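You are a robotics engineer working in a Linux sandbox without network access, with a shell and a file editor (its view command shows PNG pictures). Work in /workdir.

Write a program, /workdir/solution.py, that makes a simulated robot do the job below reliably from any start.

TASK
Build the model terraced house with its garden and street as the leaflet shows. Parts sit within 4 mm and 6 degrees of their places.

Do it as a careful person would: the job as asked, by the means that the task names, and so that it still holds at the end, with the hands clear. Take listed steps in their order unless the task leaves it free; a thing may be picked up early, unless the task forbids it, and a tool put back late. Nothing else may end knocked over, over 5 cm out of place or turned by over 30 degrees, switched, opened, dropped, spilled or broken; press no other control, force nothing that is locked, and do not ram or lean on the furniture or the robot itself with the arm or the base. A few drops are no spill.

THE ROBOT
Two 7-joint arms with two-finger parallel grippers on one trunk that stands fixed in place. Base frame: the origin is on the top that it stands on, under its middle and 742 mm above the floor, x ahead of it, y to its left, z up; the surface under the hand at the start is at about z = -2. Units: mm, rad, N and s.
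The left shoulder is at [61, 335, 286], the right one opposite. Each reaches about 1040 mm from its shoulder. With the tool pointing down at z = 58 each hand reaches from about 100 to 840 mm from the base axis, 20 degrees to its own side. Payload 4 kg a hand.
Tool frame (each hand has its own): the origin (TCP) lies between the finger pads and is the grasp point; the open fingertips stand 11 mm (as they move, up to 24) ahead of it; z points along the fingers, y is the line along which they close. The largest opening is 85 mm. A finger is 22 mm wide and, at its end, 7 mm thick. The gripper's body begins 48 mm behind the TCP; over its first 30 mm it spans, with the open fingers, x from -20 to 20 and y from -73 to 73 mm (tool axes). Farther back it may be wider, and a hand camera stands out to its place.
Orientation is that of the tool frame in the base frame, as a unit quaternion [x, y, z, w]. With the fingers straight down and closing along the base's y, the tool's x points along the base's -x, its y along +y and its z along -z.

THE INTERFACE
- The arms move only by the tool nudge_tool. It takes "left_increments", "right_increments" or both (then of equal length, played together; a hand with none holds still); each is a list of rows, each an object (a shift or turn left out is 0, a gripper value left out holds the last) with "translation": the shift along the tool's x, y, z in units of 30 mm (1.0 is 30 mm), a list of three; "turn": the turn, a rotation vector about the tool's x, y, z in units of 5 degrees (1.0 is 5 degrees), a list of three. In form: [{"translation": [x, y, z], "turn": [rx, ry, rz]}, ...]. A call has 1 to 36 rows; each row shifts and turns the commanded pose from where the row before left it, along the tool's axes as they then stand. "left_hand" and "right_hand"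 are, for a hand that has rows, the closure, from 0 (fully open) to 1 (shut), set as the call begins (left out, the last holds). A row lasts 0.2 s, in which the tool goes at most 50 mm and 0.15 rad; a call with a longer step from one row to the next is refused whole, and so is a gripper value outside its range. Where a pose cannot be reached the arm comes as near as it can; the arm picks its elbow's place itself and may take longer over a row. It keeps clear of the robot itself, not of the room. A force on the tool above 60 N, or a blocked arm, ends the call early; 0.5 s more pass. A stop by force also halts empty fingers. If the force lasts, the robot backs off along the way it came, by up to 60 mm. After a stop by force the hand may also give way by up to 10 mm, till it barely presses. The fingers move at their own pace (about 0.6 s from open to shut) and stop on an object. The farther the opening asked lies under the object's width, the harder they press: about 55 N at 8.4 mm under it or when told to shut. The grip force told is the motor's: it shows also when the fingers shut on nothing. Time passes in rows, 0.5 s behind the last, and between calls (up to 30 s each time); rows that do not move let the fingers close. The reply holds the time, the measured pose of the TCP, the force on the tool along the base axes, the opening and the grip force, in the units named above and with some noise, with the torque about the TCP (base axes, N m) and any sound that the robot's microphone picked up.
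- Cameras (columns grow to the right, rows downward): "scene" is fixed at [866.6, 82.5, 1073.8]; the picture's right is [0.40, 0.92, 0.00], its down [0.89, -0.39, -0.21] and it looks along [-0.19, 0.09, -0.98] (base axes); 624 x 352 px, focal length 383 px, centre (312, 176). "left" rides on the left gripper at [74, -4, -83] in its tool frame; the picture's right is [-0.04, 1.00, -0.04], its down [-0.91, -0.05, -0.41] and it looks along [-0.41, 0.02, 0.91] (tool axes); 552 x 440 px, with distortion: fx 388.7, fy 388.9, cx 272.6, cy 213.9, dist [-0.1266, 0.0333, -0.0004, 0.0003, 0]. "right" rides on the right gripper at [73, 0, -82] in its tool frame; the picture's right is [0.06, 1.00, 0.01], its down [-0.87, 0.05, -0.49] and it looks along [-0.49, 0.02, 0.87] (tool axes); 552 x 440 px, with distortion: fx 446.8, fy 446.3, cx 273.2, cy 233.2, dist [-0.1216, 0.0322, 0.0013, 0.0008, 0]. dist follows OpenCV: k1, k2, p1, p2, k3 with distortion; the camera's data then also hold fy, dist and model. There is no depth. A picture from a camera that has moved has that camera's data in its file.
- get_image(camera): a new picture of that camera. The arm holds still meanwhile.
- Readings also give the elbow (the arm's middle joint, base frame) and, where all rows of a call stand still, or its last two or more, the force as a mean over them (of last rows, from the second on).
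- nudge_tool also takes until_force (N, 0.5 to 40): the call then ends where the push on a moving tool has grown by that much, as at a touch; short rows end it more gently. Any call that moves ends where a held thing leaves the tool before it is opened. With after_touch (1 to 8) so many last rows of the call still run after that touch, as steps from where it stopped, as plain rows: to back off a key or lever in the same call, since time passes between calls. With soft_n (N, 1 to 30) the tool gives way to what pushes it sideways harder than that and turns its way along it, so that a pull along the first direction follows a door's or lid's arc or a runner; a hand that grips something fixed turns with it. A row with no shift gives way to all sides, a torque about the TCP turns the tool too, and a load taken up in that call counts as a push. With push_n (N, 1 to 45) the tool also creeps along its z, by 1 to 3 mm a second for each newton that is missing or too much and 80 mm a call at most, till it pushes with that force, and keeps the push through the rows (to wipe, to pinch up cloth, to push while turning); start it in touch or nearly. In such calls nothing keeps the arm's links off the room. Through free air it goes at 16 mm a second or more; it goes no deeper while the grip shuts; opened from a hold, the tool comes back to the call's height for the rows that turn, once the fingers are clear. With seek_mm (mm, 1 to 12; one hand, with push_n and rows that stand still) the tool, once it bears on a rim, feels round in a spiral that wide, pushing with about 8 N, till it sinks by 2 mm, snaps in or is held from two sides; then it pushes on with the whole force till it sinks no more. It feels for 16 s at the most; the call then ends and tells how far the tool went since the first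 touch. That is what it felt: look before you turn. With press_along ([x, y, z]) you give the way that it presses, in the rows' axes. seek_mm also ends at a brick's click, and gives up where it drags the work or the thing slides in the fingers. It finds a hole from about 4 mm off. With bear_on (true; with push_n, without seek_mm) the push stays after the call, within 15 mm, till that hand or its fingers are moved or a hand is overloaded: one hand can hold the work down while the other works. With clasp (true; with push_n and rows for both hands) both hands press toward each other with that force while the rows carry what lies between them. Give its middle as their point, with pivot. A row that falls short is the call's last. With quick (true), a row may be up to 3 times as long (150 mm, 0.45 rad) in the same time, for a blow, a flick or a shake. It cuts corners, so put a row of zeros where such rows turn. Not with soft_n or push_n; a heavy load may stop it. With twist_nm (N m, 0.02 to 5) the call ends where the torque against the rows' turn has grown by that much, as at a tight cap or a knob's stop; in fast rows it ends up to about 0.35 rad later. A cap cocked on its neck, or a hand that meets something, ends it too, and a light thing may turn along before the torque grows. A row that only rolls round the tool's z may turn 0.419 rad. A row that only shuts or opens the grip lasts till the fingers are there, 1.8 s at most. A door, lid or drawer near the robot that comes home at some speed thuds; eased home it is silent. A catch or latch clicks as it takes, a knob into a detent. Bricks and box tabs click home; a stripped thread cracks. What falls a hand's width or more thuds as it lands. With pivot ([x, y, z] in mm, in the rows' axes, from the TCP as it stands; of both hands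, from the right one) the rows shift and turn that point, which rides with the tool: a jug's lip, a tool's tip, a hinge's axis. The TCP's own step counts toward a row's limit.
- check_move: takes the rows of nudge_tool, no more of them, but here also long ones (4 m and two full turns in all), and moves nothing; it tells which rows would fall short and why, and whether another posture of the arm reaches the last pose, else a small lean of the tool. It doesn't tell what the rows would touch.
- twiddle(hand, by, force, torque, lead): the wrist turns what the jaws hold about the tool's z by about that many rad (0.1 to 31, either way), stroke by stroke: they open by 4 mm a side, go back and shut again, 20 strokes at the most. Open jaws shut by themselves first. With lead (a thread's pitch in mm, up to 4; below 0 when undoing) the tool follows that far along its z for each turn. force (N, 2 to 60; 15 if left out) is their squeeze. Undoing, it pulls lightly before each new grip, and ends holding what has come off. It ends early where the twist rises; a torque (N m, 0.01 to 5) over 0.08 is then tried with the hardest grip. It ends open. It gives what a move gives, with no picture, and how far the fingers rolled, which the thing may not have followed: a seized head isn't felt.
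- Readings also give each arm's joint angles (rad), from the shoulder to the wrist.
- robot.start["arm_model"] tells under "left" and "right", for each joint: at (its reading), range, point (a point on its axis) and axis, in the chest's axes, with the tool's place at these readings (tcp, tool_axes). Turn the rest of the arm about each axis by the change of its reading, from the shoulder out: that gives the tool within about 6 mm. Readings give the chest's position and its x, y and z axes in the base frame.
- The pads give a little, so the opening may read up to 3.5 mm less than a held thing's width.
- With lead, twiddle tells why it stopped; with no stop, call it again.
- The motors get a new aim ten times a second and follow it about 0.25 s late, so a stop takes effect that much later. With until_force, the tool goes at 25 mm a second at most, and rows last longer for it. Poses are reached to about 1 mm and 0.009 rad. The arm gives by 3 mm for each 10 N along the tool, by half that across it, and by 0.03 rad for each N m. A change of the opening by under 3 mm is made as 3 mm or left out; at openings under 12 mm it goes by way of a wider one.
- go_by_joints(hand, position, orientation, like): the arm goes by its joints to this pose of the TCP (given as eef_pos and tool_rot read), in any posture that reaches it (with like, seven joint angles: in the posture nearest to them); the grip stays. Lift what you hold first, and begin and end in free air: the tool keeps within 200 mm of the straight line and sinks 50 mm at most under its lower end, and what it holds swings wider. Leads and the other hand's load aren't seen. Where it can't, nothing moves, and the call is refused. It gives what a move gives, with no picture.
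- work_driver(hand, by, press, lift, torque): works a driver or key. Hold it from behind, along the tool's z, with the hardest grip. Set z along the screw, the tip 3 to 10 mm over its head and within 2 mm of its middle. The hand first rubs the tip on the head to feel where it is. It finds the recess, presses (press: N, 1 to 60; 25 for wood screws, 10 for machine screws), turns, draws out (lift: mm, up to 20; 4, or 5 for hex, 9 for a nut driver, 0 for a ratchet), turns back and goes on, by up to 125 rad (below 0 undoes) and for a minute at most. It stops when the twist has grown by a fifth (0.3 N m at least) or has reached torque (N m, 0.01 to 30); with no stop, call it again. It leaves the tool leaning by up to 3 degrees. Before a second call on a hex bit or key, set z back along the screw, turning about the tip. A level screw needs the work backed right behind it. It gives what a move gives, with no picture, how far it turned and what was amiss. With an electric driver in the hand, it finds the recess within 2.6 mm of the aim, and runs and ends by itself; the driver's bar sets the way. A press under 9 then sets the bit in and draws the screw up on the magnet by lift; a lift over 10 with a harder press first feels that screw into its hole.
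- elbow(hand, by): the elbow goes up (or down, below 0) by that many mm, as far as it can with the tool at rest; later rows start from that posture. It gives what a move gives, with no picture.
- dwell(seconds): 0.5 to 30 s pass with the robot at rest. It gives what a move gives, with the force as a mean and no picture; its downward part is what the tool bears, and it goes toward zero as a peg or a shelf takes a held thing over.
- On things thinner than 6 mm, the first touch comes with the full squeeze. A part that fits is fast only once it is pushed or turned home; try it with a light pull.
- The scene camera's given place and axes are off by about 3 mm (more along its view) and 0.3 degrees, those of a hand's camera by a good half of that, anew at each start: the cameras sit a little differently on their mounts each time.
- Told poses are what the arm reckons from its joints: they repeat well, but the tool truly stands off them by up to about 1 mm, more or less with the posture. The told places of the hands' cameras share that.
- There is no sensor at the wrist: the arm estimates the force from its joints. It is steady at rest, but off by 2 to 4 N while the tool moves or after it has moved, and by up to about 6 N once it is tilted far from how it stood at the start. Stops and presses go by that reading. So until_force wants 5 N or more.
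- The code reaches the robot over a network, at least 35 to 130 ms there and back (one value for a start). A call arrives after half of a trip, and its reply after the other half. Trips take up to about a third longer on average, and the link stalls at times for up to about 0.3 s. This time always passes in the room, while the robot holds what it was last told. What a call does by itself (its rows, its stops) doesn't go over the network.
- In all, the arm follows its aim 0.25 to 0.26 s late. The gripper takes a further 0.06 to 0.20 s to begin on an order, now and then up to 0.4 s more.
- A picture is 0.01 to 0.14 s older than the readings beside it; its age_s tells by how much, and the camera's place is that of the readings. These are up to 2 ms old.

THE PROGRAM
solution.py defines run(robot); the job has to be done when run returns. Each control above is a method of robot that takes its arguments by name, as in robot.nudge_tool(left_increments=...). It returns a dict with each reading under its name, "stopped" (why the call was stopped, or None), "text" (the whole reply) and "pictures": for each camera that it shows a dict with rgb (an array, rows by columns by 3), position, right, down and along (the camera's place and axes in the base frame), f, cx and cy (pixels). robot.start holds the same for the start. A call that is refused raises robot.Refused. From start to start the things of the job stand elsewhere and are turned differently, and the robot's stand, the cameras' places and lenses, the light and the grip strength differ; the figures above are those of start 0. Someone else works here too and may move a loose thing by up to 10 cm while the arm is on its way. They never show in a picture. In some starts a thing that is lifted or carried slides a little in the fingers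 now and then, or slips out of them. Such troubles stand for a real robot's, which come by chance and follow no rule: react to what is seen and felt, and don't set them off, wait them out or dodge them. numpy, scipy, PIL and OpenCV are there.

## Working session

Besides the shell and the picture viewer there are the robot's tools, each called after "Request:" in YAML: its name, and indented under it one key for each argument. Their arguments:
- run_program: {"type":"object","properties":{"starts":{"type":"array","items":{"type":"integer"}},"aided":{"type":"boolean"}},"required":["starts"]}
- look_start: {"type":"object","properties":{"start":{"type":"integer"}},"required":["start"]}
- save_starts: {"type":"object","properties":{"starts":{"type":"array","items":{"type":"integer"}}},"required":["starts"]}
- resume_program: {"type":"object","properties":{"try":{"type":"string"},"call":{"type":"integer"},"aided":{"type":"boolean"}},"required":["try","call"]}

Start 0 reads:
time_s: 0.0
left_eef_pos: [496.6, 427.9, 323.8]
left_tool_rot: [0.0, 1.0, 0.0, 0.0]
left_ft_force: [0.0, 0.0, 0.0]
left_moment: [0.0, 0.0, 0.0]
left_width: 85.2
left_grasp_force: 0.1
left_joint angles: [0.159, 0.353, 0.562, 1.415, -0.187, 1.428, -2.74]
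left_elbow: [208.0, 312.9, 680.1]
right_eef_pos: [375.0, -27.9, 324.9]
right_tool_rot: [0.0, 1.0, -0.001, -0.001]
right_ft_force: [0.0, 0.0, 0.0]
right_moment: [0.0, 0.0, 0.0]
right_width: 85.2
right_grasp_force: 0.1
right_joint angles: [0.702, 0.311, -0.086, 1.429, 0.026, 1.405, 2.354]
right_elbow: [161.1, -252.0, 686.9]
chest position: [-0.0, 0.2, 285.8]
chest axes: [[1.0, -0.0002, 0.0], [0.0002, 1.0, 0.0], [0.0, 0.0, 1.0]]
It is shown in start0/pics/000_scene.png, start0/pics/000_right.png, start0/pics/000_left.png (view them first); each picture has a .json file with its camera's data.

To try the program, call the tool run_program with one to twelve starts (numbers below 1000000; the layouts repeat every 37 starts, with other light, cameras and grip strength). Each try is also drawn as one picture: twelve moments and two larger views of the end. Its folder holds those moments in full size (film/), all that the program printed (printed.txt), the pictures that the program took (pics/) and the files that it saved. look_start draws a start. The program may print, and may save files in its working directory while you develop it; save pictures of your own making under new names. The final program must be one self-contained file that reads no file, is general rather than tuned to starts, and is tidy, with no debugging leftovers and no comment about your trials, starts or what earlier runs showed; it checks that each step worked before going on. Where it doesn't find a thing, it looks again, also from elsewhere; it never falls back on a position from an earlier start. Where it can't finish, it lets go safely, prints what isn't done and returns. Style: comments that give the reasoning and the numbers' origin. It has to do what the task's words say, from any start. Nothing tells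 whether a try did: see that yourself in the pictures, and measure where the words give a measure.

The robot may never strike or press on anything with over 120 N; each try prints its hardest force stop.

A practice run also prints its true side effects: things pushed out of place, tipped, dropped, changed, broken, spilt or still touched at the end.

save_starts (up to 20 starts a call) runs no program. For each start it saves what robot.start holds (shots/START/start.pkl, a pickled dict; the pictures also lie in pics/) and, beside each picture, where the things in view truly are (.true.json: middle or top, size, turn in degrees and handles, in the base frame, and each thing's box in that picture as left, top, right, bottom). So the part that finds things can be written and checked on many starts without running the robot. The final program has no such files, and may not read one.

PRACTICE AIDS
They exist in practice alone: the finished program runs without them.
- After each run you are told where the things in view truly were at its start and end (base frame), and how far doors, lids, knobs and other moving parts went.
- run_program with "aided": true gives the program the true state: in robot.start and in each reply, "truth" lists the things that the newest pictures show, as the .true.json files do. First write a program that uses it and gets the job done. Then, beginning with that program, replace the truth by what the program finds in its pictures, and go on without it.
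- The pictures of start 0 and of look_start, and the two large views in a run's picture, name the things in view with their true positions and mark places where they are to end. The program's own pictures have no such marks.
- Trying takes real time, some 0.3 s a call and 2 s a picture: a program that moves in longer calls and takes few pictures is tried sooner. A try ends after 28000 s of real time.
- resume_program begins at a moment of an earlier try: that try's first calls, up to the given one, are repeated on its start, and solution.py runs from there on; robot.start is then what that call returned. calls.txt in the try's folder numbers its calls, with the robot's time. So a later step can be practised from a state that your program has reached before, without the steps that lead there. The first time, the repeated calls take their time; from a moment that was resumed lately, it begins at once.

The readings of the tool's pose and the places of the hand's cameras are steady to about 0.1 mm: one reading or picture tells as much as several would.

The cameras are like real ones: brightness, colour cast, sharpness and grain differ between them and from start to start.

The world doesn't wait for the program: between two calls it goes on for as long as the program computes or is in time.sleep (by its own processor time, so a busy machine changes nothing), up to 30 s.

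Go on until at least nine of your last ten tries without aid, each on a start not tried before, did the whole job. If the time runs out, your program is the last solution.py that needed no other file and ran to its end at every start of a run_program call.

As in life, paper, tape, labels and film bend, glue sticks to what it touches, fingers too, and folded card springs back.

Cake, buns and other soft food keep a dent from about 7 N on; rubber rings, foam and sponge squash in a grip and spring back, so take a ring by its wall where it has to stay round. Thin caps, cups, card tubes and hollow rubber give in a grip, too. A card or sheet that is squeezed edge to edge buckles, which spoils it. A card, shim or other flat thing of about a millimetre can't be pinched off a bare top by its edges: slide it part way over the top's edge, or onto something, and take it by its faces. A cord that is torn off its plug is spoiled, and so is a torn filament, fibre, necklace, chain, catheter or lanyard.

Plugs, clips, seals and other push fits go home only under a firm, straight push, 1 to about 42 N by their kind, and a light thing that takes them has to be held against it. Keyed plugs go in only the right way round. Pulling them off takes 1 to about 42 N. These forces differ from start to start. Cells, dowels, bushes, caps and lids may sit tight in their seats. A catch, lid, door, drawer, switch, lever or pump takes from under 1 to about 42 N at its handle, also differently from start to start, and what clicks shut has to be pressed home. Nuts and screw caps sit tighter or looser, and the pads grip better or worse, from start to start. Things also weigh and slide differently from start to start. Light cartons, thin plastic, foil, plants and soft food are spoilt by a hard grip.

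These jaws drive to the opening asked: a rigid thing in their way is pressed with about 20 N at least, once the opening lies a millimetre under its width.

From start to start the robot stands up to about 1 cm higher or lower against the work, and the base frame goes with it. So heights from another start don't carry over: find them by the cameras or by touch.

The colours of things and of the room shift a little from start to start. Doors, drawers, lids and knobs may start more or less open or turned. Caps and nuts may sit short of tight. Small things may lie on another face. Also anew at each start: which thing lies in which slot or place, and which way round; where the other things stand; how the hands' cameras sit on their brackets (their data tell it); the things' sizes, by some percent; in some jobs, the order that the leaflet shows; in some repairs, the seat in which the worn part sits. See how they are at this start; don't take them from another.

```bash
cd /workdir; ls -laR . | head -50; cat start0/pics/*.json
```

```text
.:
total 16
drwxr-xr-x  4 agent agent 4096 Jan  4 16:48 .
drwxr-xr-x 22 root  root  4096 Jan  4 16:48 ..
drwxr-xr-x  2 agent agent 4096 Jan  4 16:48 pics
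drwxr-xr-x  3 agent agent 4096 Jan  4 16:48 start0

./pics:
total 8
drwxr-xr-x 2 agent agent 4096 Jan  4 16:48 .
drwxr-xr-x 4 agent agent 4096 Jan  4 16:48 ..

./start0:
total 12
drwxr-xr-x 3 agent agent 4096 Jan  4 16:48 .
drwxr-xr-x 4 agent agent 4096 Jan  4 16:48 ..
drwxr-xr-x 2 agent agent 4096 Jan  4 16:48 pics

./start0/pics:
total 1184
drwxr-xr-x 2 agent agent   4096 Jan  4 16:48 .
drwxr-xr-x 3 agent agent   4096 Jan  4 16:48 ..
-rw-r--r-- 1 agent agent    274 Jan  1  1970 000_left.json
-rw-r--r-- 1 agent agent 397416 Jan  1  1970 000_left.png
-rw-r--r-- 1 agent agent    274 Jan  1  1970 000_right.json
-rw-r--r-- 1 agent agent 352062 Jan  1  1970 000_right.png
-rw-r--r-- 1 agent agent    192 Jan  1  1970 000_scene.json
-rw-r--r-- 1 agent agent 434447 Jan  1  1970 000_scene.png
{"position": [423.5, 423.1, 406.1], "right": [0.0396, 0.9985, 0.0385], "down": [0.9116, -0.0519, 0.4078], "along": [0.4092, 0.0189, -0.9123], "f": 388.7, "cx": 272.6, "cy": 213.9, "fy": 388.9, "dist": [-0.1266, 0.0333, -0.0004, 0.0003, 0], "model": "radial", "age_s": 0.106}{"position": [302.7, -26.8, 406.1], "right": [-0.0558, 0.9984, -0.0062], "down": [0.8698, 0.0516, 0.4907], "along": [0.4902, 0.0221, -0.8713], "f": 446.8, "cx": 273.2, "cy": 233.2, "fy": 446.3, "dist": [-0.1216, 0.0322, 0.0013, 0.0008, 0], "model": "radial", "age_s": 0.088}{"position": [866.6, 82.5, 1073.8], "right": [0.4024, 0.9155, 0.0], "down": [0.8945, -0.3932, -0.2128], "along": [-0.1948, 0.0857, -0.9771], "f": 382.6, "cx": 312.0, "cy": 176.0, "age_s": 0.1}
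```

View /workdir/start0/pics/000_scene.png

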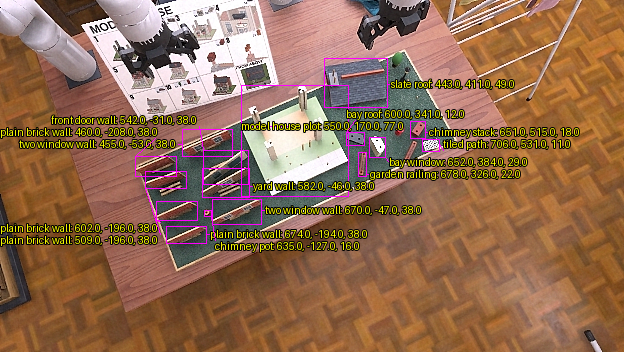

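View /workdir/start0/pics/000_right.png

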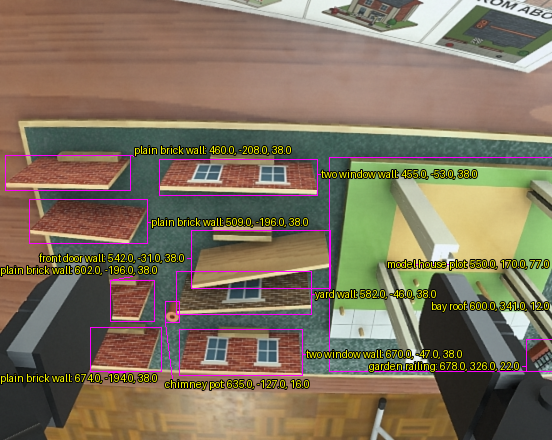

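View /workdir/start0/pics/000_left.png

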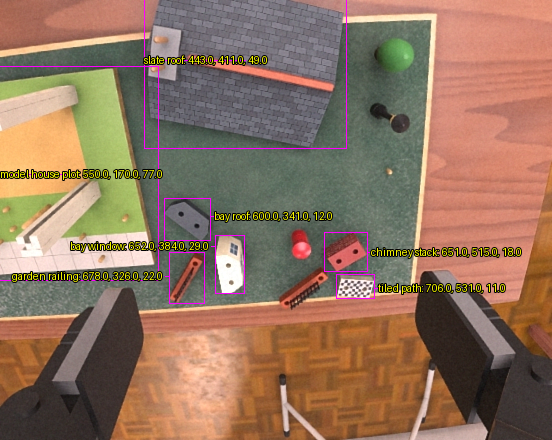

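Request:
save_starts:
  starts: [0,1,2,3,4,5,6,7,8,9,10,11]

```text
shots/0: start.pkl, pics/000_scene.true.json, pics/000_right.true.json, pics/000_left.true.json
shots/1: start.pkl, pics/000_scene.true.json, pics/000_right.true.json, pics/000_left.true.json
shots/2: start.pkl, pics/000_scene.true.json, pics/000_right.true.json, pics/000_left.true.json
shots/3: start.pkl, pics/000_scene.true.json, pics/000_right.true.json, pics/000_left.true.json
shots/4: start.pkl, pics/000_scene.true.json, pics/000_right.true.json, pics/000_left.true.json
shots/5: start.pkl, pics/000_scene.true.json, pics/000_right.true.json, pics/000_left.true.json
shots/6: start.pkl, pics/000_scene.true.json, pics/000_right.true.json, pics/000_left.true.json
shots/7: start.pkl, pics/000_scene.true.json, pics/000_right.true.json, pics/000_left.true.json
shots/8: start.pkl, pics/000_scene.true.json, pics/000_right.true.json, pics/000_left.true.json
shots/9: start.pkl, pics/000_scene.true.json, pics/000_right.true.json, pics/000_left.true.json
shots/10: start.pkl, pics/000_scene.true.json, pics/000_right.true.json, pics/000_left.true.json
shots/11: start.pkl, pics/000_scene.true.json, pics/000_right.true.json, pics/000_left.true.json
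```

```bash
cd /workdir; nproc; free -g; python3 -V; python3 -c "import numpy, scipy, cv2, PIL; print(numpy.__version__, scipy.__version__, cv2.__version__, PIL.__version__)"; pip list 2>/dev/null
```

```text
2
               total        used        free      shared  buff/cache   available
Mem:               3           0           3           0           0           3
Swap:              0           0           0
Python 3.13.15
2.3.5 1.16.1 4.12.0 12.3.0
```

```bash
cd /workdir; ls -R shots/0; cat shots/0/pics/000_scene.true.json; echo; cat shots/0/pics/000_left.true.json; echo; python3 -c "
import pickle
d=pickle.load(open('shots/0/start.pkl','rb'))
for k,v in d.items():
    if k=='pictures':
        for c,p in v.items(): print(c,{a:(b if a!='rgb' else b.shape) for a,b in p.items()})
    else: print(k,':',v)
"
```

```text
shots/0:
pics
start.pkl

shots/0/pics:
000_left.json
000_left.png
000_left.true.json
000_right.json
000_right.png
000_right.true.json
000_scene.json
000_scene.png
000_scene.true.json
{"time_s": 0.0, "things": [{"name": "model house plot", "centre": [550.0, 170.0, 77.0], "size": [238.0, 218.0, 142.0], "yaw": 92.0, "tilt": 0, "foot_top_z": [6.0, 148.0], "box": [241, 85, 348, 196]}, {"name": "yard wall", "centre": [582.0, -46.0, 38.0], "size": [132.0, 4.0, 65.0], "yaw": -83.0, "tilt": 0, "foot_top_z": [6.0, 71.0], "box": [202, 168, 249, 197]}, {"name": "front door wall", "centre": [542.0, -31.0, 38.0], "size": [132.0, 4.0, 65.0], "yaw": 104.0, "tilt": 0, "foot_top_z": [6.0, 71.0], "box": [203, 150, 248, 184]}, {"name": "two window wall", "centre": [455.0, -53.0, 38.0], "size": [132.0, 4.0, 65.0], "yaw": -88.0, "tilt": 0, "foot_top_z": [6.0, 71.0], "box": [182, 129, 232, 156]}, {"name": "two window wall", "centre": [670.0, -47.0, 38.0], "size": [132.0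, 4.0, 65.0], "yaw": 92.0, "tilt": 0, "foot_top_z": [6.0, 71.0], "box": [212, 199, 261, 224]}, {"name": "plain brick wall", "centre": [602.0, -196.0, 38.0], "size": [92.0, 4.0, 65.0], "yaw": -88.0, "tilt": 0, "foot_top_z": [6.0, 71.0], "box": [156, 201, 197, 220]}, {"name": "plain brick wall", "centre": [674.0, -194.0, 38.0], "size": [92.0, 4.0, 65.0], "yaw": 91.0, "tilt": 0, "foot_top_z": [6.0, 71.0], "box": [166, 226, 206, 243]}, {"name": "plain brick wall", "centre": [460.0, -208.0, 38.0], "size": [92.0, 4.0, 65.0], "yaw": -89.0, "tilt": 0, "foot_top_z": [6.0, 71.0], "box": [135, 156, 176, 176]}, {"name": "plain brick wall", "centre": [509.0, -196.0, 38.0], "size": [92.0, 4.0, 65.0], "yaw": -93.0, "tilt": 0, "foot_top_z": [6.0, 71.0], "box": [145, 171, 186, 188]}, {"name": "bay window", "centre": [652.0, 384.0, 29.0], "size": [48.0, 24.0, 46.0], "yaw": -177.0, "tilt": 0, "foot_top_z": [6.0, 52.0], "box": [369, 137, 385, 157]}, {"name": "bay roof", "centre": [600.0, 341.0, 12.0], "size": [52.0, 26.0, 11.0], "yaw": -134.0, "tilt": 0, "foot_top_z": [6.0, 17.0], "box": [346, 132, 364, 145]}, {"name": "slate roof", "centre": [443.0, 411.0, 49.0], "size": [165.0, 131.0, 86.0], "yaw": 76.0, "tilt": 0, "foot_top_z": [6.0, 93.0], "box": [324, 58, 387, 107]}, {"name": "chimney stack", "centre": [651.0, 515.0, 18.0], "size": [22.0, 40.0, 24.0], "yaw": -149.0, "tilt": 0, "foot_top_z": [6.0, 30.0], "box": [410, 121, 425, 138]}, {"name": "chimney pot", "centre": [635.0, -127.0, 16.0], "size": [14.0, 14.0, 19.0], "yaw": 169.0, "tilt": 0, "foot_top_z": [6.0, 25.0], "box": [204, 210, 211, 216]}, {"name": "tiled path", "centre": [706.0, 531.0, 11.0], "size": [26.0, 42.0, 10.0], "yaw": 171.0, "tilt": 0, "foot_top_z": [6.0, 16.0], "box": [422, 139, 439, 151]}, {"name": "garden railing",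 "centre": [678.0, 326.0, 22.0], "size": [67.0, 12.0, 31.0], "yaw": 147.0, "tilt": 0, "foot_top_z": [6.0, 37.0], "box": [358, 152, 366, 176]}]}
{"time_s": 0.0, "things": [{"name": "model house plot", "centre": [550.0, 170.0, 77.0], "size": [238.0, 218.0, 142.0], "yaw": 92.0, "tilt": 0, "foot_top_z": [6.0, 148.0], "box": [-19, 66, 158, 280]}, {"name": "yard wall", "centre": [582.0, -46.0, 38.0], "size": [132.0, 4.0, 65.0], "yaw": -83.0, "tilt": 0, "foot_top_z": [6.0, 71.0]}, {"name": "front door wall", "centre": [542.0, -31.0, 38.0], "size": [132.0, 4.0, 65.0], "yaw": 104.0, "tilt": 0, "foot_top_z": [6.0, 71.0]}, {"name": "two window wall", "centre": [455.0, -53.0, 38.0], "size": [132.0, 4.0, 65.0], "yaw": -88.0, "tilt": 0, "foot_top_z": [6.0, 71.0]}, {"name": "two window wall", "centre": [670.0, -47.0, 38.0], "size": [132.0, 4.0, 65.0], "yaw": 92.0, "tilt": 0, "foot_top_z": [6.0, 71.0]}, {"name": "plain brick wall", "centre": [602.0, -196.0, 38.0], "size": [92.0, 4.0, 65.0], "yaw": -88.0, "tilt": 0, "foot_top_z": [6.0, 71.0]}, {"name": "plain brick wall", "centre": [674.0, -194.0, 38.0], "size": [92.0, 4.0, 65.0], "yaw": 91.0, "tilt": 0, "foot_top_z": [6.0, 71.0]}, {"name": "plain brick wall", "centre": [460.0, -208.0, 38.0], "size": [92.0, 4.0, 65.0], "yaw": -89.0, "tilt": 0, "foot_top_z": [6.0, 71.0]}, {"name": "plain brick wall", "centre": [509.0, -196.0, 38.0], "size": [92.0, 4.0, 65.0], "yaw": -93.0, "tilt": 0, "foot_top_z": [6.0, 71.0]}, {"name": "bay window", "centre": [652.0, 384.0, 29.0], "size": [48.0, 24.0, 46.0], "yaw": -177.0, "tilt": 0, "foot_top_z": [6.0, 52.0], "box": [215, 235, 244, 293]}, {"name": "bay roof", "centre": [600.0, 341.0, 12.0], "size": [52.0, 26.0, 11.0], "yaw": -134.0, "tilt": 0, "foot_top_z": [6.0, 17.0], "box": [164, 198, 210, 240]}, {"name":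 "slate roof", "centre": [443.0, 411.0, 49.0], "size": [165.0, 131.0, 86.0], "yaw": 76.0, "tilt": 0, "foot_top_z": [6.0, 93.0], "box": [144, -26, 346, 148]}, {"name": "chimney stack", "centre": [651.0, 515.0, 18.0], "size": [22.0, 40.0, 24.0], "yaw": -149.0, "tilt": 0, "foot_top_z": [6.0, 30.0], "box": [324, 232, 367, 271]}, {"name": "chimney pot", "centre": [635.0, -127.0, 16.0], "size": [14.0, 14.0, 19.0], "yaw": 169.0, "tilt": 0, "foot_top_z": [6.0, 25.0]}, {"name": "tiled path", "centre": [706.0, 531.0, 11.0], "size": [26.0, 42.0, 10.0], "yaw": 171.0, "tilt": 0, "foot_top_z": [6.0, 16.0], "box": [336, 274, 374, 298]}, {"name": "garden railing", "centre": [678.0, 326.0, 22.0], "size": [67.0, 12.0, 31.0], "yaw": 147.0, "tilt": 0, "foot_top_z": [6.0, 37.0], "box": [169, 252, 204, 303]}]}
stopped : None
text : time_s: 0.0
left_eef_pos: [496.6, 427.9, 323.8]
left_tool_rot: [0.0, 1.0, 0.0, 0.0]
left_ft_force: [0.0, 0.0, 0.0]
left_moment: [0.0, 0.0, 0.0]
left_width: 85.2
left_grasp_force: 0.1
left_joint angles: [0.159, 0.353, 0.562, 1.415, -0.187, 1.428, -2.74]
left_elbow: [208.0, 312.9, 680.1]
right_eef_pos: [375.0, -27.9, 324.9]
right_tool_rot: [0.0, 1.0, -0.001, -0.001]
right_ft_force: [0.0, 0.0, 0.0]
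right_moment: [0.0, 0.0, 0.0]
right_width: 85.2
right_grasp_force: 0.1
right_joint angles: [0.702, 0.311, -0.086, 1.429, 0.026, 1.405, 2.354]
right_elbow: [161.1, -252.0, 686.9]
chest position: [-0.0, 0.2, 285.8]
chest axes: [[1.0, -0.0002, 0.0], [0.0002, 1.0, 0.0], [0.0, 0.0, 1.0]]
time_s : 0.0
left_eef_pos : [496.6, 427.9, 323.8]
left_tool_rot : [0.0, 1.0, 0.0, 0.0]
left_ft_force : [0.0, 0.0, 0.0]
left_moment : [0.0, 0.0, 0.0]
left_width : 85.2
left_grasp_force : 0.1
left_joint angles : [0.159, 0.353, 0.562, 1.415, -0.187, 1.428, -2.74]
left_elbow : [208.0, 312.9, 680.1]
right_eef_pos : [375.0, -27.9, 324.9]
right_tool_rot : [0.0, 1.0, -0.001, -0.001]
right_ft_force : [0.0, 0.0, 0.0]
right_moment : [0.0, 0.0, 0.0]
right_width : 85.2
right_grasp_force : 0.1
right_joint angles : [0.702, 0.311, -0.086, 1.429, 0.026, 1.405, 2.354]
right_elbow : [161.1, -252.0, 686.9]
chest position : [-0.0, 0.2, 285.8]
chest axes : [[1.0, -0.0002, 0.0], [0.0002, 1.0, 0.0], [0.0, 0.0, 1.0]]
scene {'position': array([ 866.6,   82.5, 1073.8]), 'right': array([0.4024, 0.9155, 0.    ]), 'down': array([ 0.8945, -0.3932, -0.2128]), 'along': array([-0.1948,  0.0857, -0.9771]), 'f': 382.6, 'cx': 312.0, 'cy': 176.0, 'age_s': 0.1, 'rgb': (352, 624, 3)}
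right {'position': array([302.7, -26.8, 406.1]), 'right': array([-0.0558,  0.9984, -0.0062]), 'down': array([0.8698, 0.0516, 0.4907]), 'along': array([ 0.4902,  0.0221, -0.8713]), 'f': 446.8, 'cx': 273.2, 'cy': 233.2, 'fy': 446.3, 'dist': array([-0.1216,  0.0322,  0.0013,  0.0008,  0.    ]), 'model': 'radial', 'age_s': 0.088, 'rgb': (440, 552, 3)}
left {'position': array([423.5, 423.1, 406.1]), 'right': array([0.0396, 0.9985, 0.0385]), 'down': array([ 0.9116, -0.0519,  0.4078]), 'along': array([ 0.4092,  0.0189, -0.9123]), 'f': 388.7, 'cx': 272.6, 'cy': 213.9, 'fy': 388.9, 'dist': array([-0.1266,  0.0333, -0.0004,  0.0003,  0.    ]), 'model': 'radial', 'age_s': 0.106, 'rgb': (440, 552, 3)}
arm_model : {'left': {'at': [0.15935, 0.35273, 0.5613, 1.41529, -0.1871, 1.42716, -2.74052], 'range': [[-3.05433, 3.05433], [-2.19911, 2.19911], [-3.05433, 3.05433], [0.03491, 2.53073], [-3.05433, 3.05433], [-2.04204, 2.04204], [-3.05433, 3.05433]], 'point': [[60.0, 330.0, -128.3], [60.9, 335.3, 0.0], [133.6, 330.1, 197.5], [207.7, 312.7, 393.7], [399.9, 387.4, 362.6], [496.5, 428.1, 347.4], [496.5, 427.9, 180.0]], 'axis': [[0.0, 0.0, -1.0], [0.1587, 0.9873, 0.0], [0.3411, -0.0548, 0.9384], [-0.3589, 0.9151, 0.1839], [0.9112, 0.3862, -0.1435], [-0.3903, 0.9207, -0.0002], [-0.0002, -0.0003, -1.0]], 'slides': [False, False, False, False, False, False, False], 'tcp': [496.5, 427.9, 37.9], 'tool_axes': [[-1.0, 0.0002, 0.0002], [0.0002, 1.0, -0.0003], [-0.0002, -0.0003, -1.0]]}, 'right': {'at': [0.70127, 0.31032, -0.08552, 1.42908, 0.02688, 1.40534, 2.35497], 'range': [[-3.05433, 3.05433], [-2.19911, 2.19911], [-3.05433, 3.05433], [0.03491, 2.53073], [-3.05433, 3.05433], [-2.04204, 2.04204], [-3.05433, 3.05433]], 'point': [[60.0, -330.0, -128.3], [63.5, -334.1, 0.0], [116.7, -297.5, 200.4],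 [161.2, -251.6, 400.9], [301.8, -101.5, 366.3], [375.4, -27.4, 348.7], [375.1, -27.6, 181.2]], 'axis': [[0.0, 0.0, 1.0], [-0.6452, 0.764, 0.0], [-0.2332, -0.197, -0.9523], [-0.705, 0.7088, 0.0261], [-0.696, -0.6984, 0.1667], [-0.7084, 0.7058, -0.0005], [0.0011, 0.0018, 1.0]], 'slides': [False, False, False, False, False, False, False], 'tcp': [375.0, -27.8, 39.2], 'tool_axes': [[-1.0, -0.0005, 0.0011], [-0.0005, 1.0, -0.0018], [-0.0011, -0.0018, -1.0]]}}
```

```bash
cd /workdir; mkdir -p tmp; python3 -c "
import cv2, numpy as np
ims=[cv2.imread(f'shots/{i}/pics/000_scene.png') for i in range(12)]
m=np.vstack([np.hstack(ims[i*3:i*3+3]) for i in range(4)])
cv2.imwrite('tmp/scenes.png',m)
im=cv2.imread('shots/0/pics/000_scene.png')[0:290,60:480]
cv2.imwrite('tmp/s0.png',cv2.resize(im,None,fx=4,fy=4,interpolation=cv2.INTER_CUBIC))
"
```

```text
(no output)
```

View /workdir/tmp/scenes.png

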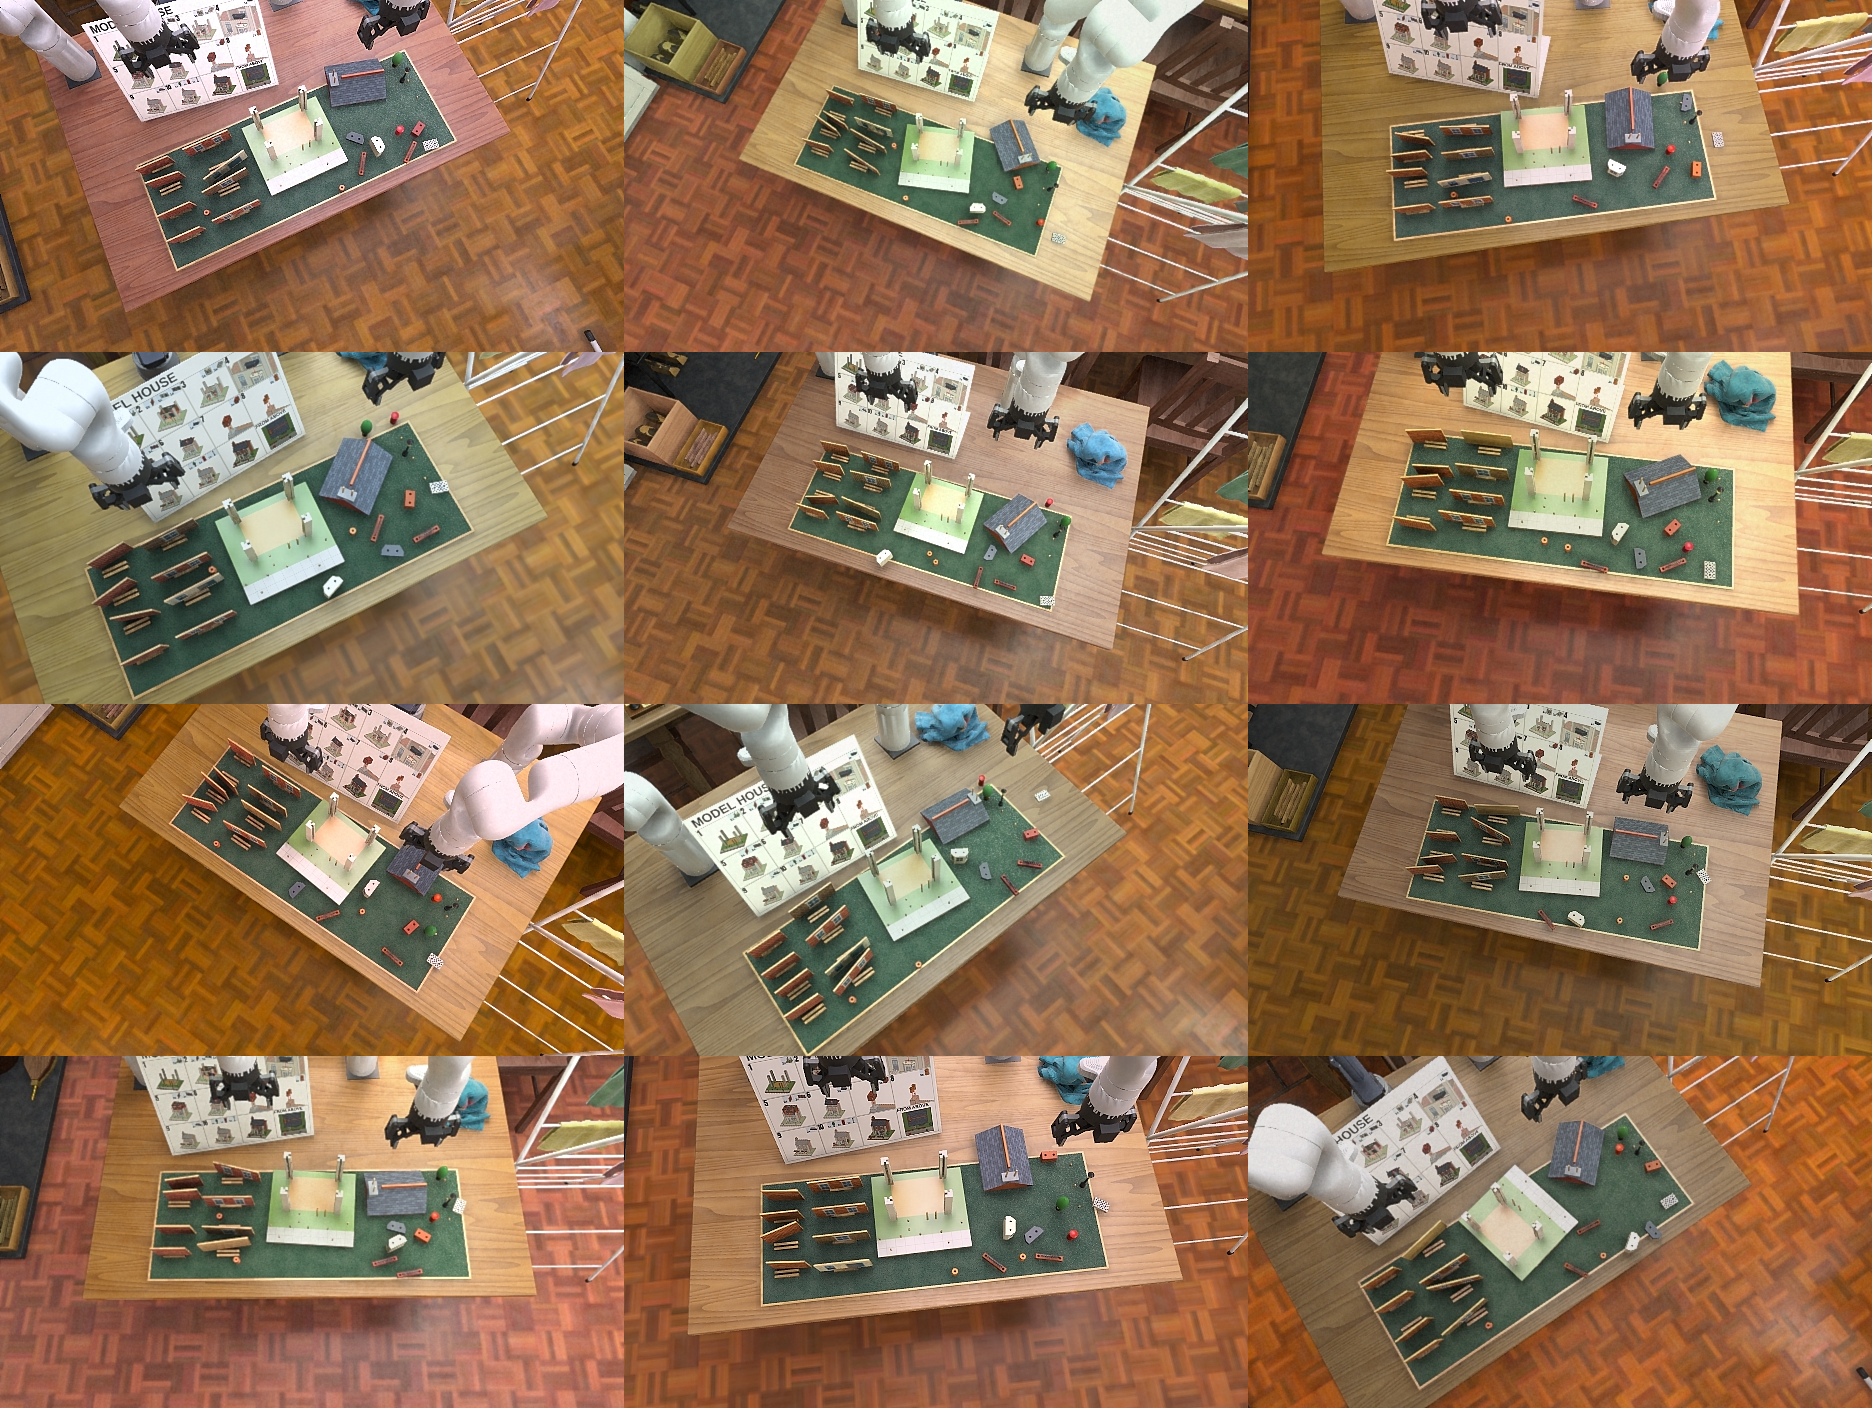

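View /workdir/tmp/s0.png

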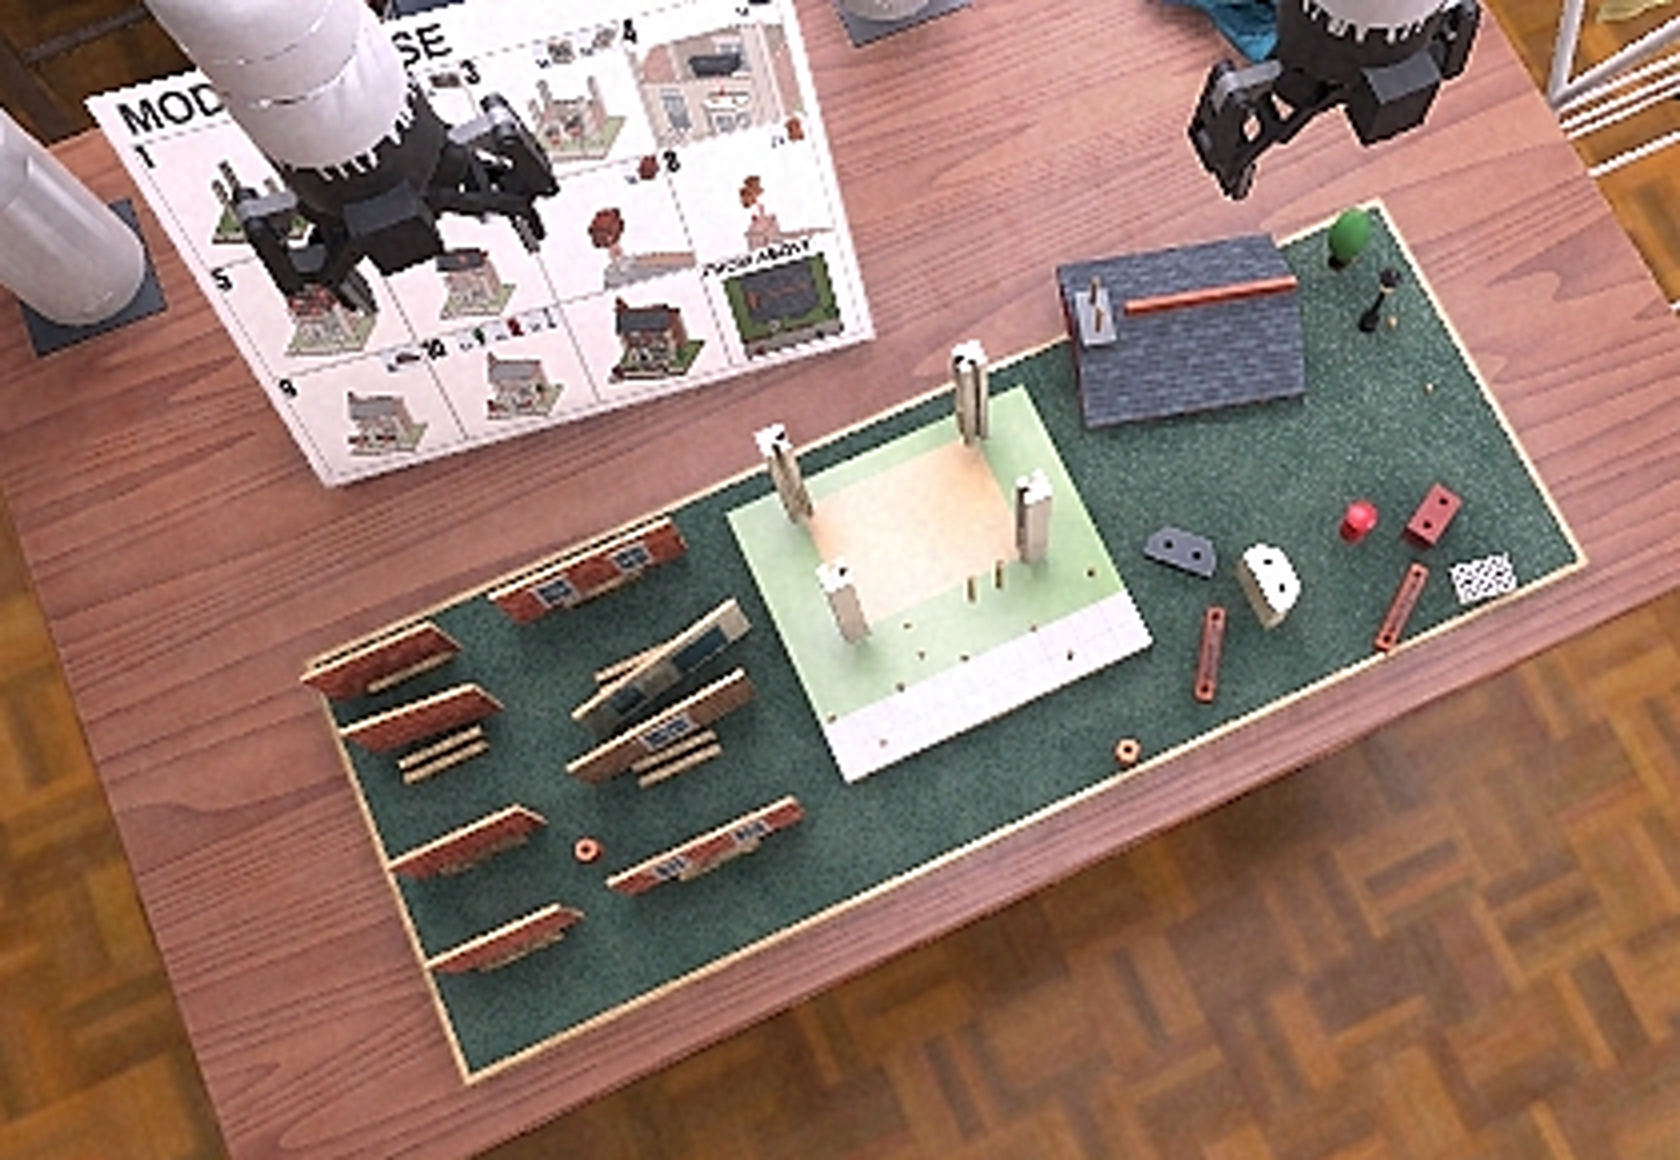

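```bash
cd /workdir; python3 -c "
import json
for i in range(6):
    print('--',i)
    for t in json.load(open(f'shots/{i}/pics/000_scene.true.json'))['things']:
        print('  ',t['name'],t['centre'],t['size'],t['yaw'],t['tilt'],t['foot_top_z'],{k:v for k,v in t.items() if k not in ('name','centre','size','yaw','tilt','foot_top_z','box')})
"
```

```text
-- 0
   model house plot [550.0, 170.0, 77.0] [238.0, 218.0, 142.0] 92.0 0 [6.0, 148.0] {}
   yard wall [582.0, -46.0, 38.0] [132.0, 4.0, 65.0] -83.0 0 [6.0, 71.0] {}
   front door wall [542.0, -31.0, 38.0] [132.0, 4.0, 65.0] 104.0 0 [6.0, 71.0] {}
   two window wall [455.0, -53.0, 38.0] [132.0, 4.0, 65.0] -88.0 0 [6.0, 71.0] {}
   two window wall [670.0, -47.0, 38.0] [132.0, 4.0, 65.0] 92.0 0 [6.0, 71.0] {}
   plain brick wall [602.0, -196.0, 38.0] [92.0, 4.0, 65.0] -88.0 0 [6.0, 71.0] {}
   plain brick wall [674.0, -194.0, 38.0] [92.0, 4.0, 65.0] 91.0 0 [6.0, 71.0] {}
   plain brick wall [460.0, -208.0, 38.0] [92.0, 4.0, 65.0] -89.0 0 [6.0, 71.0] {}
   plain brick wall [509.0, -196.0, 38.0] [92.0, 4.0, 65.0] -93.0 0 [6.0, 71.0] {}
   bay window [652.0, 384.0, 29.0] [48.0, 24.0, 46.0] -177.0 0 [6.0, 52.0] {}
   bay roof [600.0, 341.0, 12.0] [52.0, 26.0, 11.0] -134.0 0 [6.0, 17.0] {}
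   slate roof [443.0, 411.0, 49.0] [165.0, 131.0, 86.0] 76.0 0 [6.0, 93.0] {}
   chimney stack [651.0, 515.0, 18.0] [22.0, 40.0, 24.0] -149.0 0 [6.0, 30.0] {}
   chimney pot [635.0, -127.0, 16.0] [14.0, 14.0, 19.0] 169.0 0 [6.0, 25.0] {}
   tiled path [706.0, 531.0, 11.0] [26.0, 42.0, 10.0] 171.0 0 [6.0, 16.0] {}
   garden railing [678.0, 326.0, 22.0] [67.0, 12.0, 31.0] 147.0 0 [6.0, 37.0] {}
-- 1
   model house plot [507.0, 91.0, 66.0] [225.0, 206.0, 134.0] 99.0 0 [-1.0, 133.0] {}
   yard wall [521.0, -133.0, 30.0] [124.0, 4.0, 61.0] -104.0 0 [-1.0, 60.0] {}
   front door wall [471.0, -132.0, 30.0] [124.0, 4.0, 61.0] 85.0 0 [-1.0, 60.0] {}
   two window wall [385.0, -143.0, 30.0] [124.0, 4.0, 61.0] -92.0 0 [-1.0, 60.0] {}
   two window wall [592.0, -130.0, 30.0] [124.0, 4.0, 61.0] 73.0 0 [-1.0, 60.0] {}
   plain brick wall [507.0, -277.0, 30.0] [87.0, 4.0, 61.0] -110.0 0 [-1.0, 60.0] {}
   plain brick wall [578.0, -284.0, 30.0] [87.0, 4.0, 61.0] 90.0 0 [-1.0, 60.0] {}
   plain brick wall [404.0, -274.0, 30.0] [87.0, 4.0, 61.0] -97.0 0 [-1.0, 60.0] {}
   plain brick wall [485.0, -256.0, 30.0] [87.0, 4.0, 61.0] -106.0 0 [-1.0, 60.0] {}
   bay window [632.0, 256.0, 21.0] [45.0, 22.0, 43.0] -75.0 0 [-1.0, 42.0] {}
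   bay roof [582.0, 316.0, 4.0] [49.0, 24.0, 10.0] 75.0 0 [-1.0, 10.0] {}
   slate roof [393.0, 324.0, 39.0] [156.0, 124.0, 82.0] -148.0 6 [-11.0, 90.0] {}
   chimney stack [516.0, 361.0, 11.0] [21.0, 37.0, 22.0] -59.0 0 [-1.0, 22.0] {}
   chimney pot [507.0, -54.0, 8.0] [13.0, 13.0, 18.0] 32.0 0 [-1.0, 17.0] {}
   chimney pot [662.0, 33.0, 8.0] [13.0, 13.0, 18.0] -74.0 0 [-1.0, 17.0] {}
   tiled path [649.0, 525.0, -3.0] [24.0, 39.0, 9.0] -179.0 0 [-8.0, 1.0] {}
-- 2
   model house plot [524.0, 168.0, 74.0] [227.0, 208.0, 135.0] 91.0 0 [7.0, 142.0] {}
   yard wall [541.0, -29.0, 37.0] [126.0, 4.0, 61.0] -87.0 0 [7.0, 68.0] {}
   front door wall [610.0, -39.0, 37.0] [126.0, 4.0, 61.0] 97.0 0 [7.0, 68.0] {}
   two window wall [477.0, -33.0, 37.0] [126.0, 4.0, 61.0] -93.0 0 [7.0, 68.0] {}
   two window wall [666.0, -37.0, 37.0] [126.0, 4.0, 61.0] 93.0 0 [7.0, 68.0] {}
   plain brick wall [580.0, -185.0, 37.0] [88.0, 4.0, 61.0] -90.0 0 [7.0, 68.0] {}
   plain brick wall [673.0, -167.0, 37.0] [88.0, 4.0, 61.0] -87.0 0 [7.0, 68.0] {}
   plain brick wall [492.0, -166.0, 37.0] [88.0, 4.0, 61.0] -103.0 0 [7.0, 68.0] {}
   plain brick wall [537.0, -175.0, 37.0] [88.0, 4.0, 61.0] -87.0 0 [7.0, 68.0] {}
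   bay window [605.0, 344.0, 28.0] [45.0, 23.0, 43.0] 59.0 0 [7.0, 50.0] {}
   bay roof [431.0, 558.0, 12.0] [49.0, 25.0, 10.0] 164.0 0 [7.0, 17.0] {}
   slate roof [471.0, 396.0, 48.0] [157.0, 125.0, 82.0] 177.0 0 [7.0, 89.0] {}
   chimney stack [619.0, 554.0, 18.0] [21.0, 38.0, 23.0] -100.0 0 [7.0, 29.0] {}
   chimney pot [714.0, 63.0, 16.0] [14.0, 14.0, 18.0] 93.0 0 [7.0, 25.0] {}
   chimney pot [642.0, -73.0, 16.0] [14.0, 14.0, 18.0] 110.0 0 [7.0, 25.0] {}
   tiled path [538.0, 629.0, 4.0] [25.0, 40.0, 9.0] -88.0 0 [-1.0, 8.0] {}
-- 3
   model house plot [565.0, 85.0, 71.0] [231.0, 212.0, 138.0] 89.0 0 [2.0, 140.0] {}
   yard wall [451.0, -131.0, 34.0] [128.0, 4.0, 63.0] -87.0 0 [2.0, 65.0] {}
   front door wall [589.0, -126.0, 34.0] [128.0, 4.0, 63.0] 92.0 0 [2.0, 65.0] {}
   two window wall [671.0, -132.0, 34.0] [128.0, 4.0, 63.0] -90.0 0 [2.0, 65.0] {}
   two window wall [532.0, -133.0, 34.0] [128.0, 4.0, 63.0] -90.0 0 [2.0, 65.0] {}
   plain brick wall [586.0, -263.0, 34.0] [89.0, 4.0, 63.0] -104.0 0 [2.0, 65.0] {}
   plain brick wall [672.0, -274.0, 34.0] [89.0, 4.0, 63.0] -90.0 0 [2.0, 65.0] {}
   plain brick wall [437.0, -268.0, 34.0] [89.0, 4.0, 63.0] -82.0 0 [2.0, 65.0] {}
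   plain brick wall [520.0, -287.0, 34.0] [89.0, 4.0, 63.0] -78.0 0 [2.0, 65.0] {}
   bay window [711.0, 147.0, 24.0] [46.0, 23.0, 44.0] -68.0 0 [2.0, 47.0] {}
   bay roof [696.0, 309.0, 8.0] [50.0, 25.0, 11.0] -119.0 0 [2.0, 13.0] {}
   slate roof [499.0, 316.0, 44.0] [160.0, 127.0, 84.0] 132.0 0 [2.0, 86.0] {}
   chimney stack [607.0, 400.0, 14.0] [21.0, 39.0, 23.0] -121.0 0 [2.0, 25.0] {}
   chimney pot [561.0, -78.0, 11.0] [14.0, 14.0, 18.0] 70.0 0 [2.0, 21.0] {}
   chimney pot [617.0, 247.0, 11.0] [14.0, 14.0, 18.0] -109.0 0 [2.0, 21.0] {}
   tiled path [609.0, 480.0, 7.0] [25.0, 40.0, 10.0] -15.0 0 [2.0, 12.0] {}
-- 4
   model house plot [520.0, 175.0, 68.0] [226.0, 207.0, 134.0] 85.0 0 [1.0, 135.0] {}
   yard wall [475.0, -56.0, 32.0] [125.0, 4.0, 61.0] -90.0 0 [1.0, 62.0] {}
   front door wall [574.0, -54.0, 32.0] [125.0, 4.0, 61.0] -100.0 0 [1.0, 62.0] {}
   two window wall [407.0, -45.0, 32.0] [125.0, 4.0, 61.0] -94.0 0 [1.0, 62.0] {}
   two window wall [617.0, -54.0, 32.0] [125.0, 4.0, 61.0] -94.0 0 [1.0, 62.0] {}
   plain brick wall [578.0, -179.0, 32.0] [87.0, 4.0, 61.0] -76.0 0 [1.0, 62.0] {}
   plain brick wall [620.0, -196.0, 32.0] [87.0, 4.0, 61.0] -94.0 0 [1.0, 62.0] {}
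   plain brick wall [397.0, -201.0, 32.0] [87.0, 4.0, 61.0] -89.0 0 [1.0, 62.0] {}
   plain brick wall [467.0, -198.0, 32.0] [87.0, 4.0, 61.0] -88.0 0 [1.0, 62.0] {}
   bay window [704.0, 53.0, 23.0] [45.0, 23.0, 43.0] -33.0 0 [1.0, 44.0] {}
   bay roof [610.0, 356.0, 6.0] [49.0, 24.0, 10.0] 165.0 0 [1.0, 11.0] {}
   slate roof [498.0, 409.0, 42.0] [156.0, 124.0, 82.0] 145.0 0 [1.0, 83.0] {}
   chimney stack [607.0, 464.0, 12.0] [21.0, 38.0, 23.0] -15.0 0 [1.0, 24.0] {}
   chimney pot [678.0, 203.0, 10.0] [14.0, 14.0, 18.0] 60.0 0 [1.0, 19.0] {}
   chimney pot [658.0, 180.0, 10.0] [14.0, 14.0, 18.0] 99.0 0 [1.0, 19.0] {}
   tiled path [709.0, 541.0, 6.0] [24.0, 40.0, 9.0] 10.0 0 [1.0, 10.0] {}
-- 5
   model house plot [537.0, 52.0, 77.0] [239.0, 219.0, 143.0] 85.0 0 [5.0, 148.0] {}
   yard wall [495.0, -147.0, 38.0] [132.0, 4.0, 65.0] 84.0 0 [5.0, 70.0] {}
   front door wall [400.0, -141.0, 38.0] [132.0, 4.0, 65.0] -96.0 0 [5.0, 70.0] {}
   two window wall [623.0, -176.0, 38.0] [132.0, 4.0, 65.0] -97.0 0 [5.0, 70.0] {}
   two window wall [567.0, -154.0, 38.0] [132.0, 4.0, 65.0] 84.0 0 [5.0, 70.0] {}
   plain brick wall [524.0, -300.0, 38.0] [92.0, 4.0, 65.0] -85.0 0 [5.0, 70.0] {}
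   plain brick wall [639.0, -306.0, 38.0] [92.0, 4.0, 65.0] -99.0 0 [5.0, 70.0] {}
   plain brick wall [393.0, -304.0, 38.0] [92.0, 4.0, 65.0] -87.0 0 [5.0, 70.0] {}
   plain brick wall [495.0, -275.0, 38.0] [92.0, 4.0, 65.0] -92.0 0 [5.0, 70.0] {}
   bay window [651.0, 201.0, 28.0] [48.0, 24.0, 46.0] -35.0 0 [5.0, 51.0] {}
   bay roof [710.0, 257.0, 11.0] [52.0, 26.0, 11.0] -175.0 0 [5.0, 16.0] {}
   slate roof [515.0, 319.0, 49.0] [165.0, 132.0, 87.0] 111.0 0 [5.0, 92.0] {}
   chimney stack [632.0, 338.0, 17.0] [22.0, 40.0, 24.0] 44.0 0 [5.0, 29.0] {}
   chimney pot [688.0, 76.0, 15.0] [14.0, 14.0, 19.0] -2.0 0 [5.0, 24.0] {}
   chimney pot [671.0, 17.0, 15.0] [14.0, 14.0, 19.0] -34.0 0 [5.0, 24.0] {}
   tiled path [737.0, 426.0, 10.0] [26.0, 42.0, 10.0] -95.0 0 [5.0, 15.0] {}
```

Request:
look_start:
  start: 3

```text
time_s: 0.0
left_eef_pos: [467.2, 392.9, 292.8]
left_tool_rot: [0.001, 1.0, 0.0, 0.001]
left_ft_force: [0.0, 0.0, 0.0]
left_moment: [0.0, 0.0, 0.0]
left_width: 85.2
left_grasp_force: 0.1
left_joint angles: [0.358, 0.297, 0.689, 1.613, -0.195, 1.3, -2.779]
left_elbow: [181.1, 292.0, 686.9]
right_eef_pos: [449.8, -95.7, 276.3]
right_tool_rot: [0.0, 1.0, 0.0, 0.0]
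right_ft_force: [0.0, 0.0, 0.0]
right_moment: [0.0, 0.0, 0.0]
right_width: 85.2
right_grasp_force: 0.1
right_joint angles: [0.211, 0.422, -0.49, 1.478, 0.202, 1.293, 2.421]
right_elbow: [227.4, -300.0, 670.9]
chest position: [-0.3, -0.0, 285.8]
chest axes: [[1.0, 0.0, 0.0], [0.0, 1.0, 0.0], [0.0, 0.0, 1.0]]
pictures: runs/002_start3/pics/000_scene.png, runs/002_start3/pics/000_right.png, runs/002_start3/pics/000_left.png
```

View /workdir/runs/002_start3/pics/000_right.png

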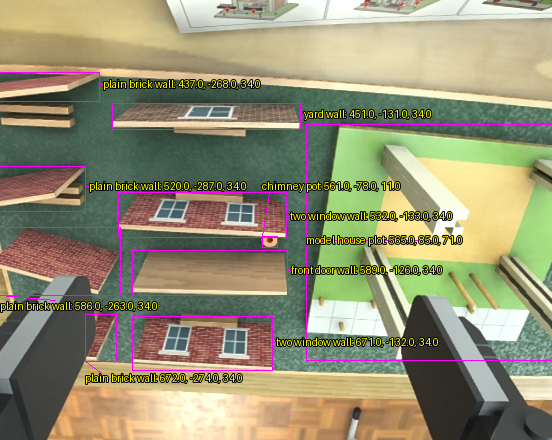

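```bash
cd /workdir; python3 -c "
import cv2, numpy as np
ims=[np.hstack([cv2.imread(f'shots/{i}/pics/000_right.png'),cv2.imread(f'shots/{i}/pics/000_left.png')]) for i in range(12)]
m=np.vstack([np.hstack(ims[i*2:i*2+2]) for i in range(3)])
cv2.imwrite('tmp/hands.png',m)
"
```

```text
(no output)
```

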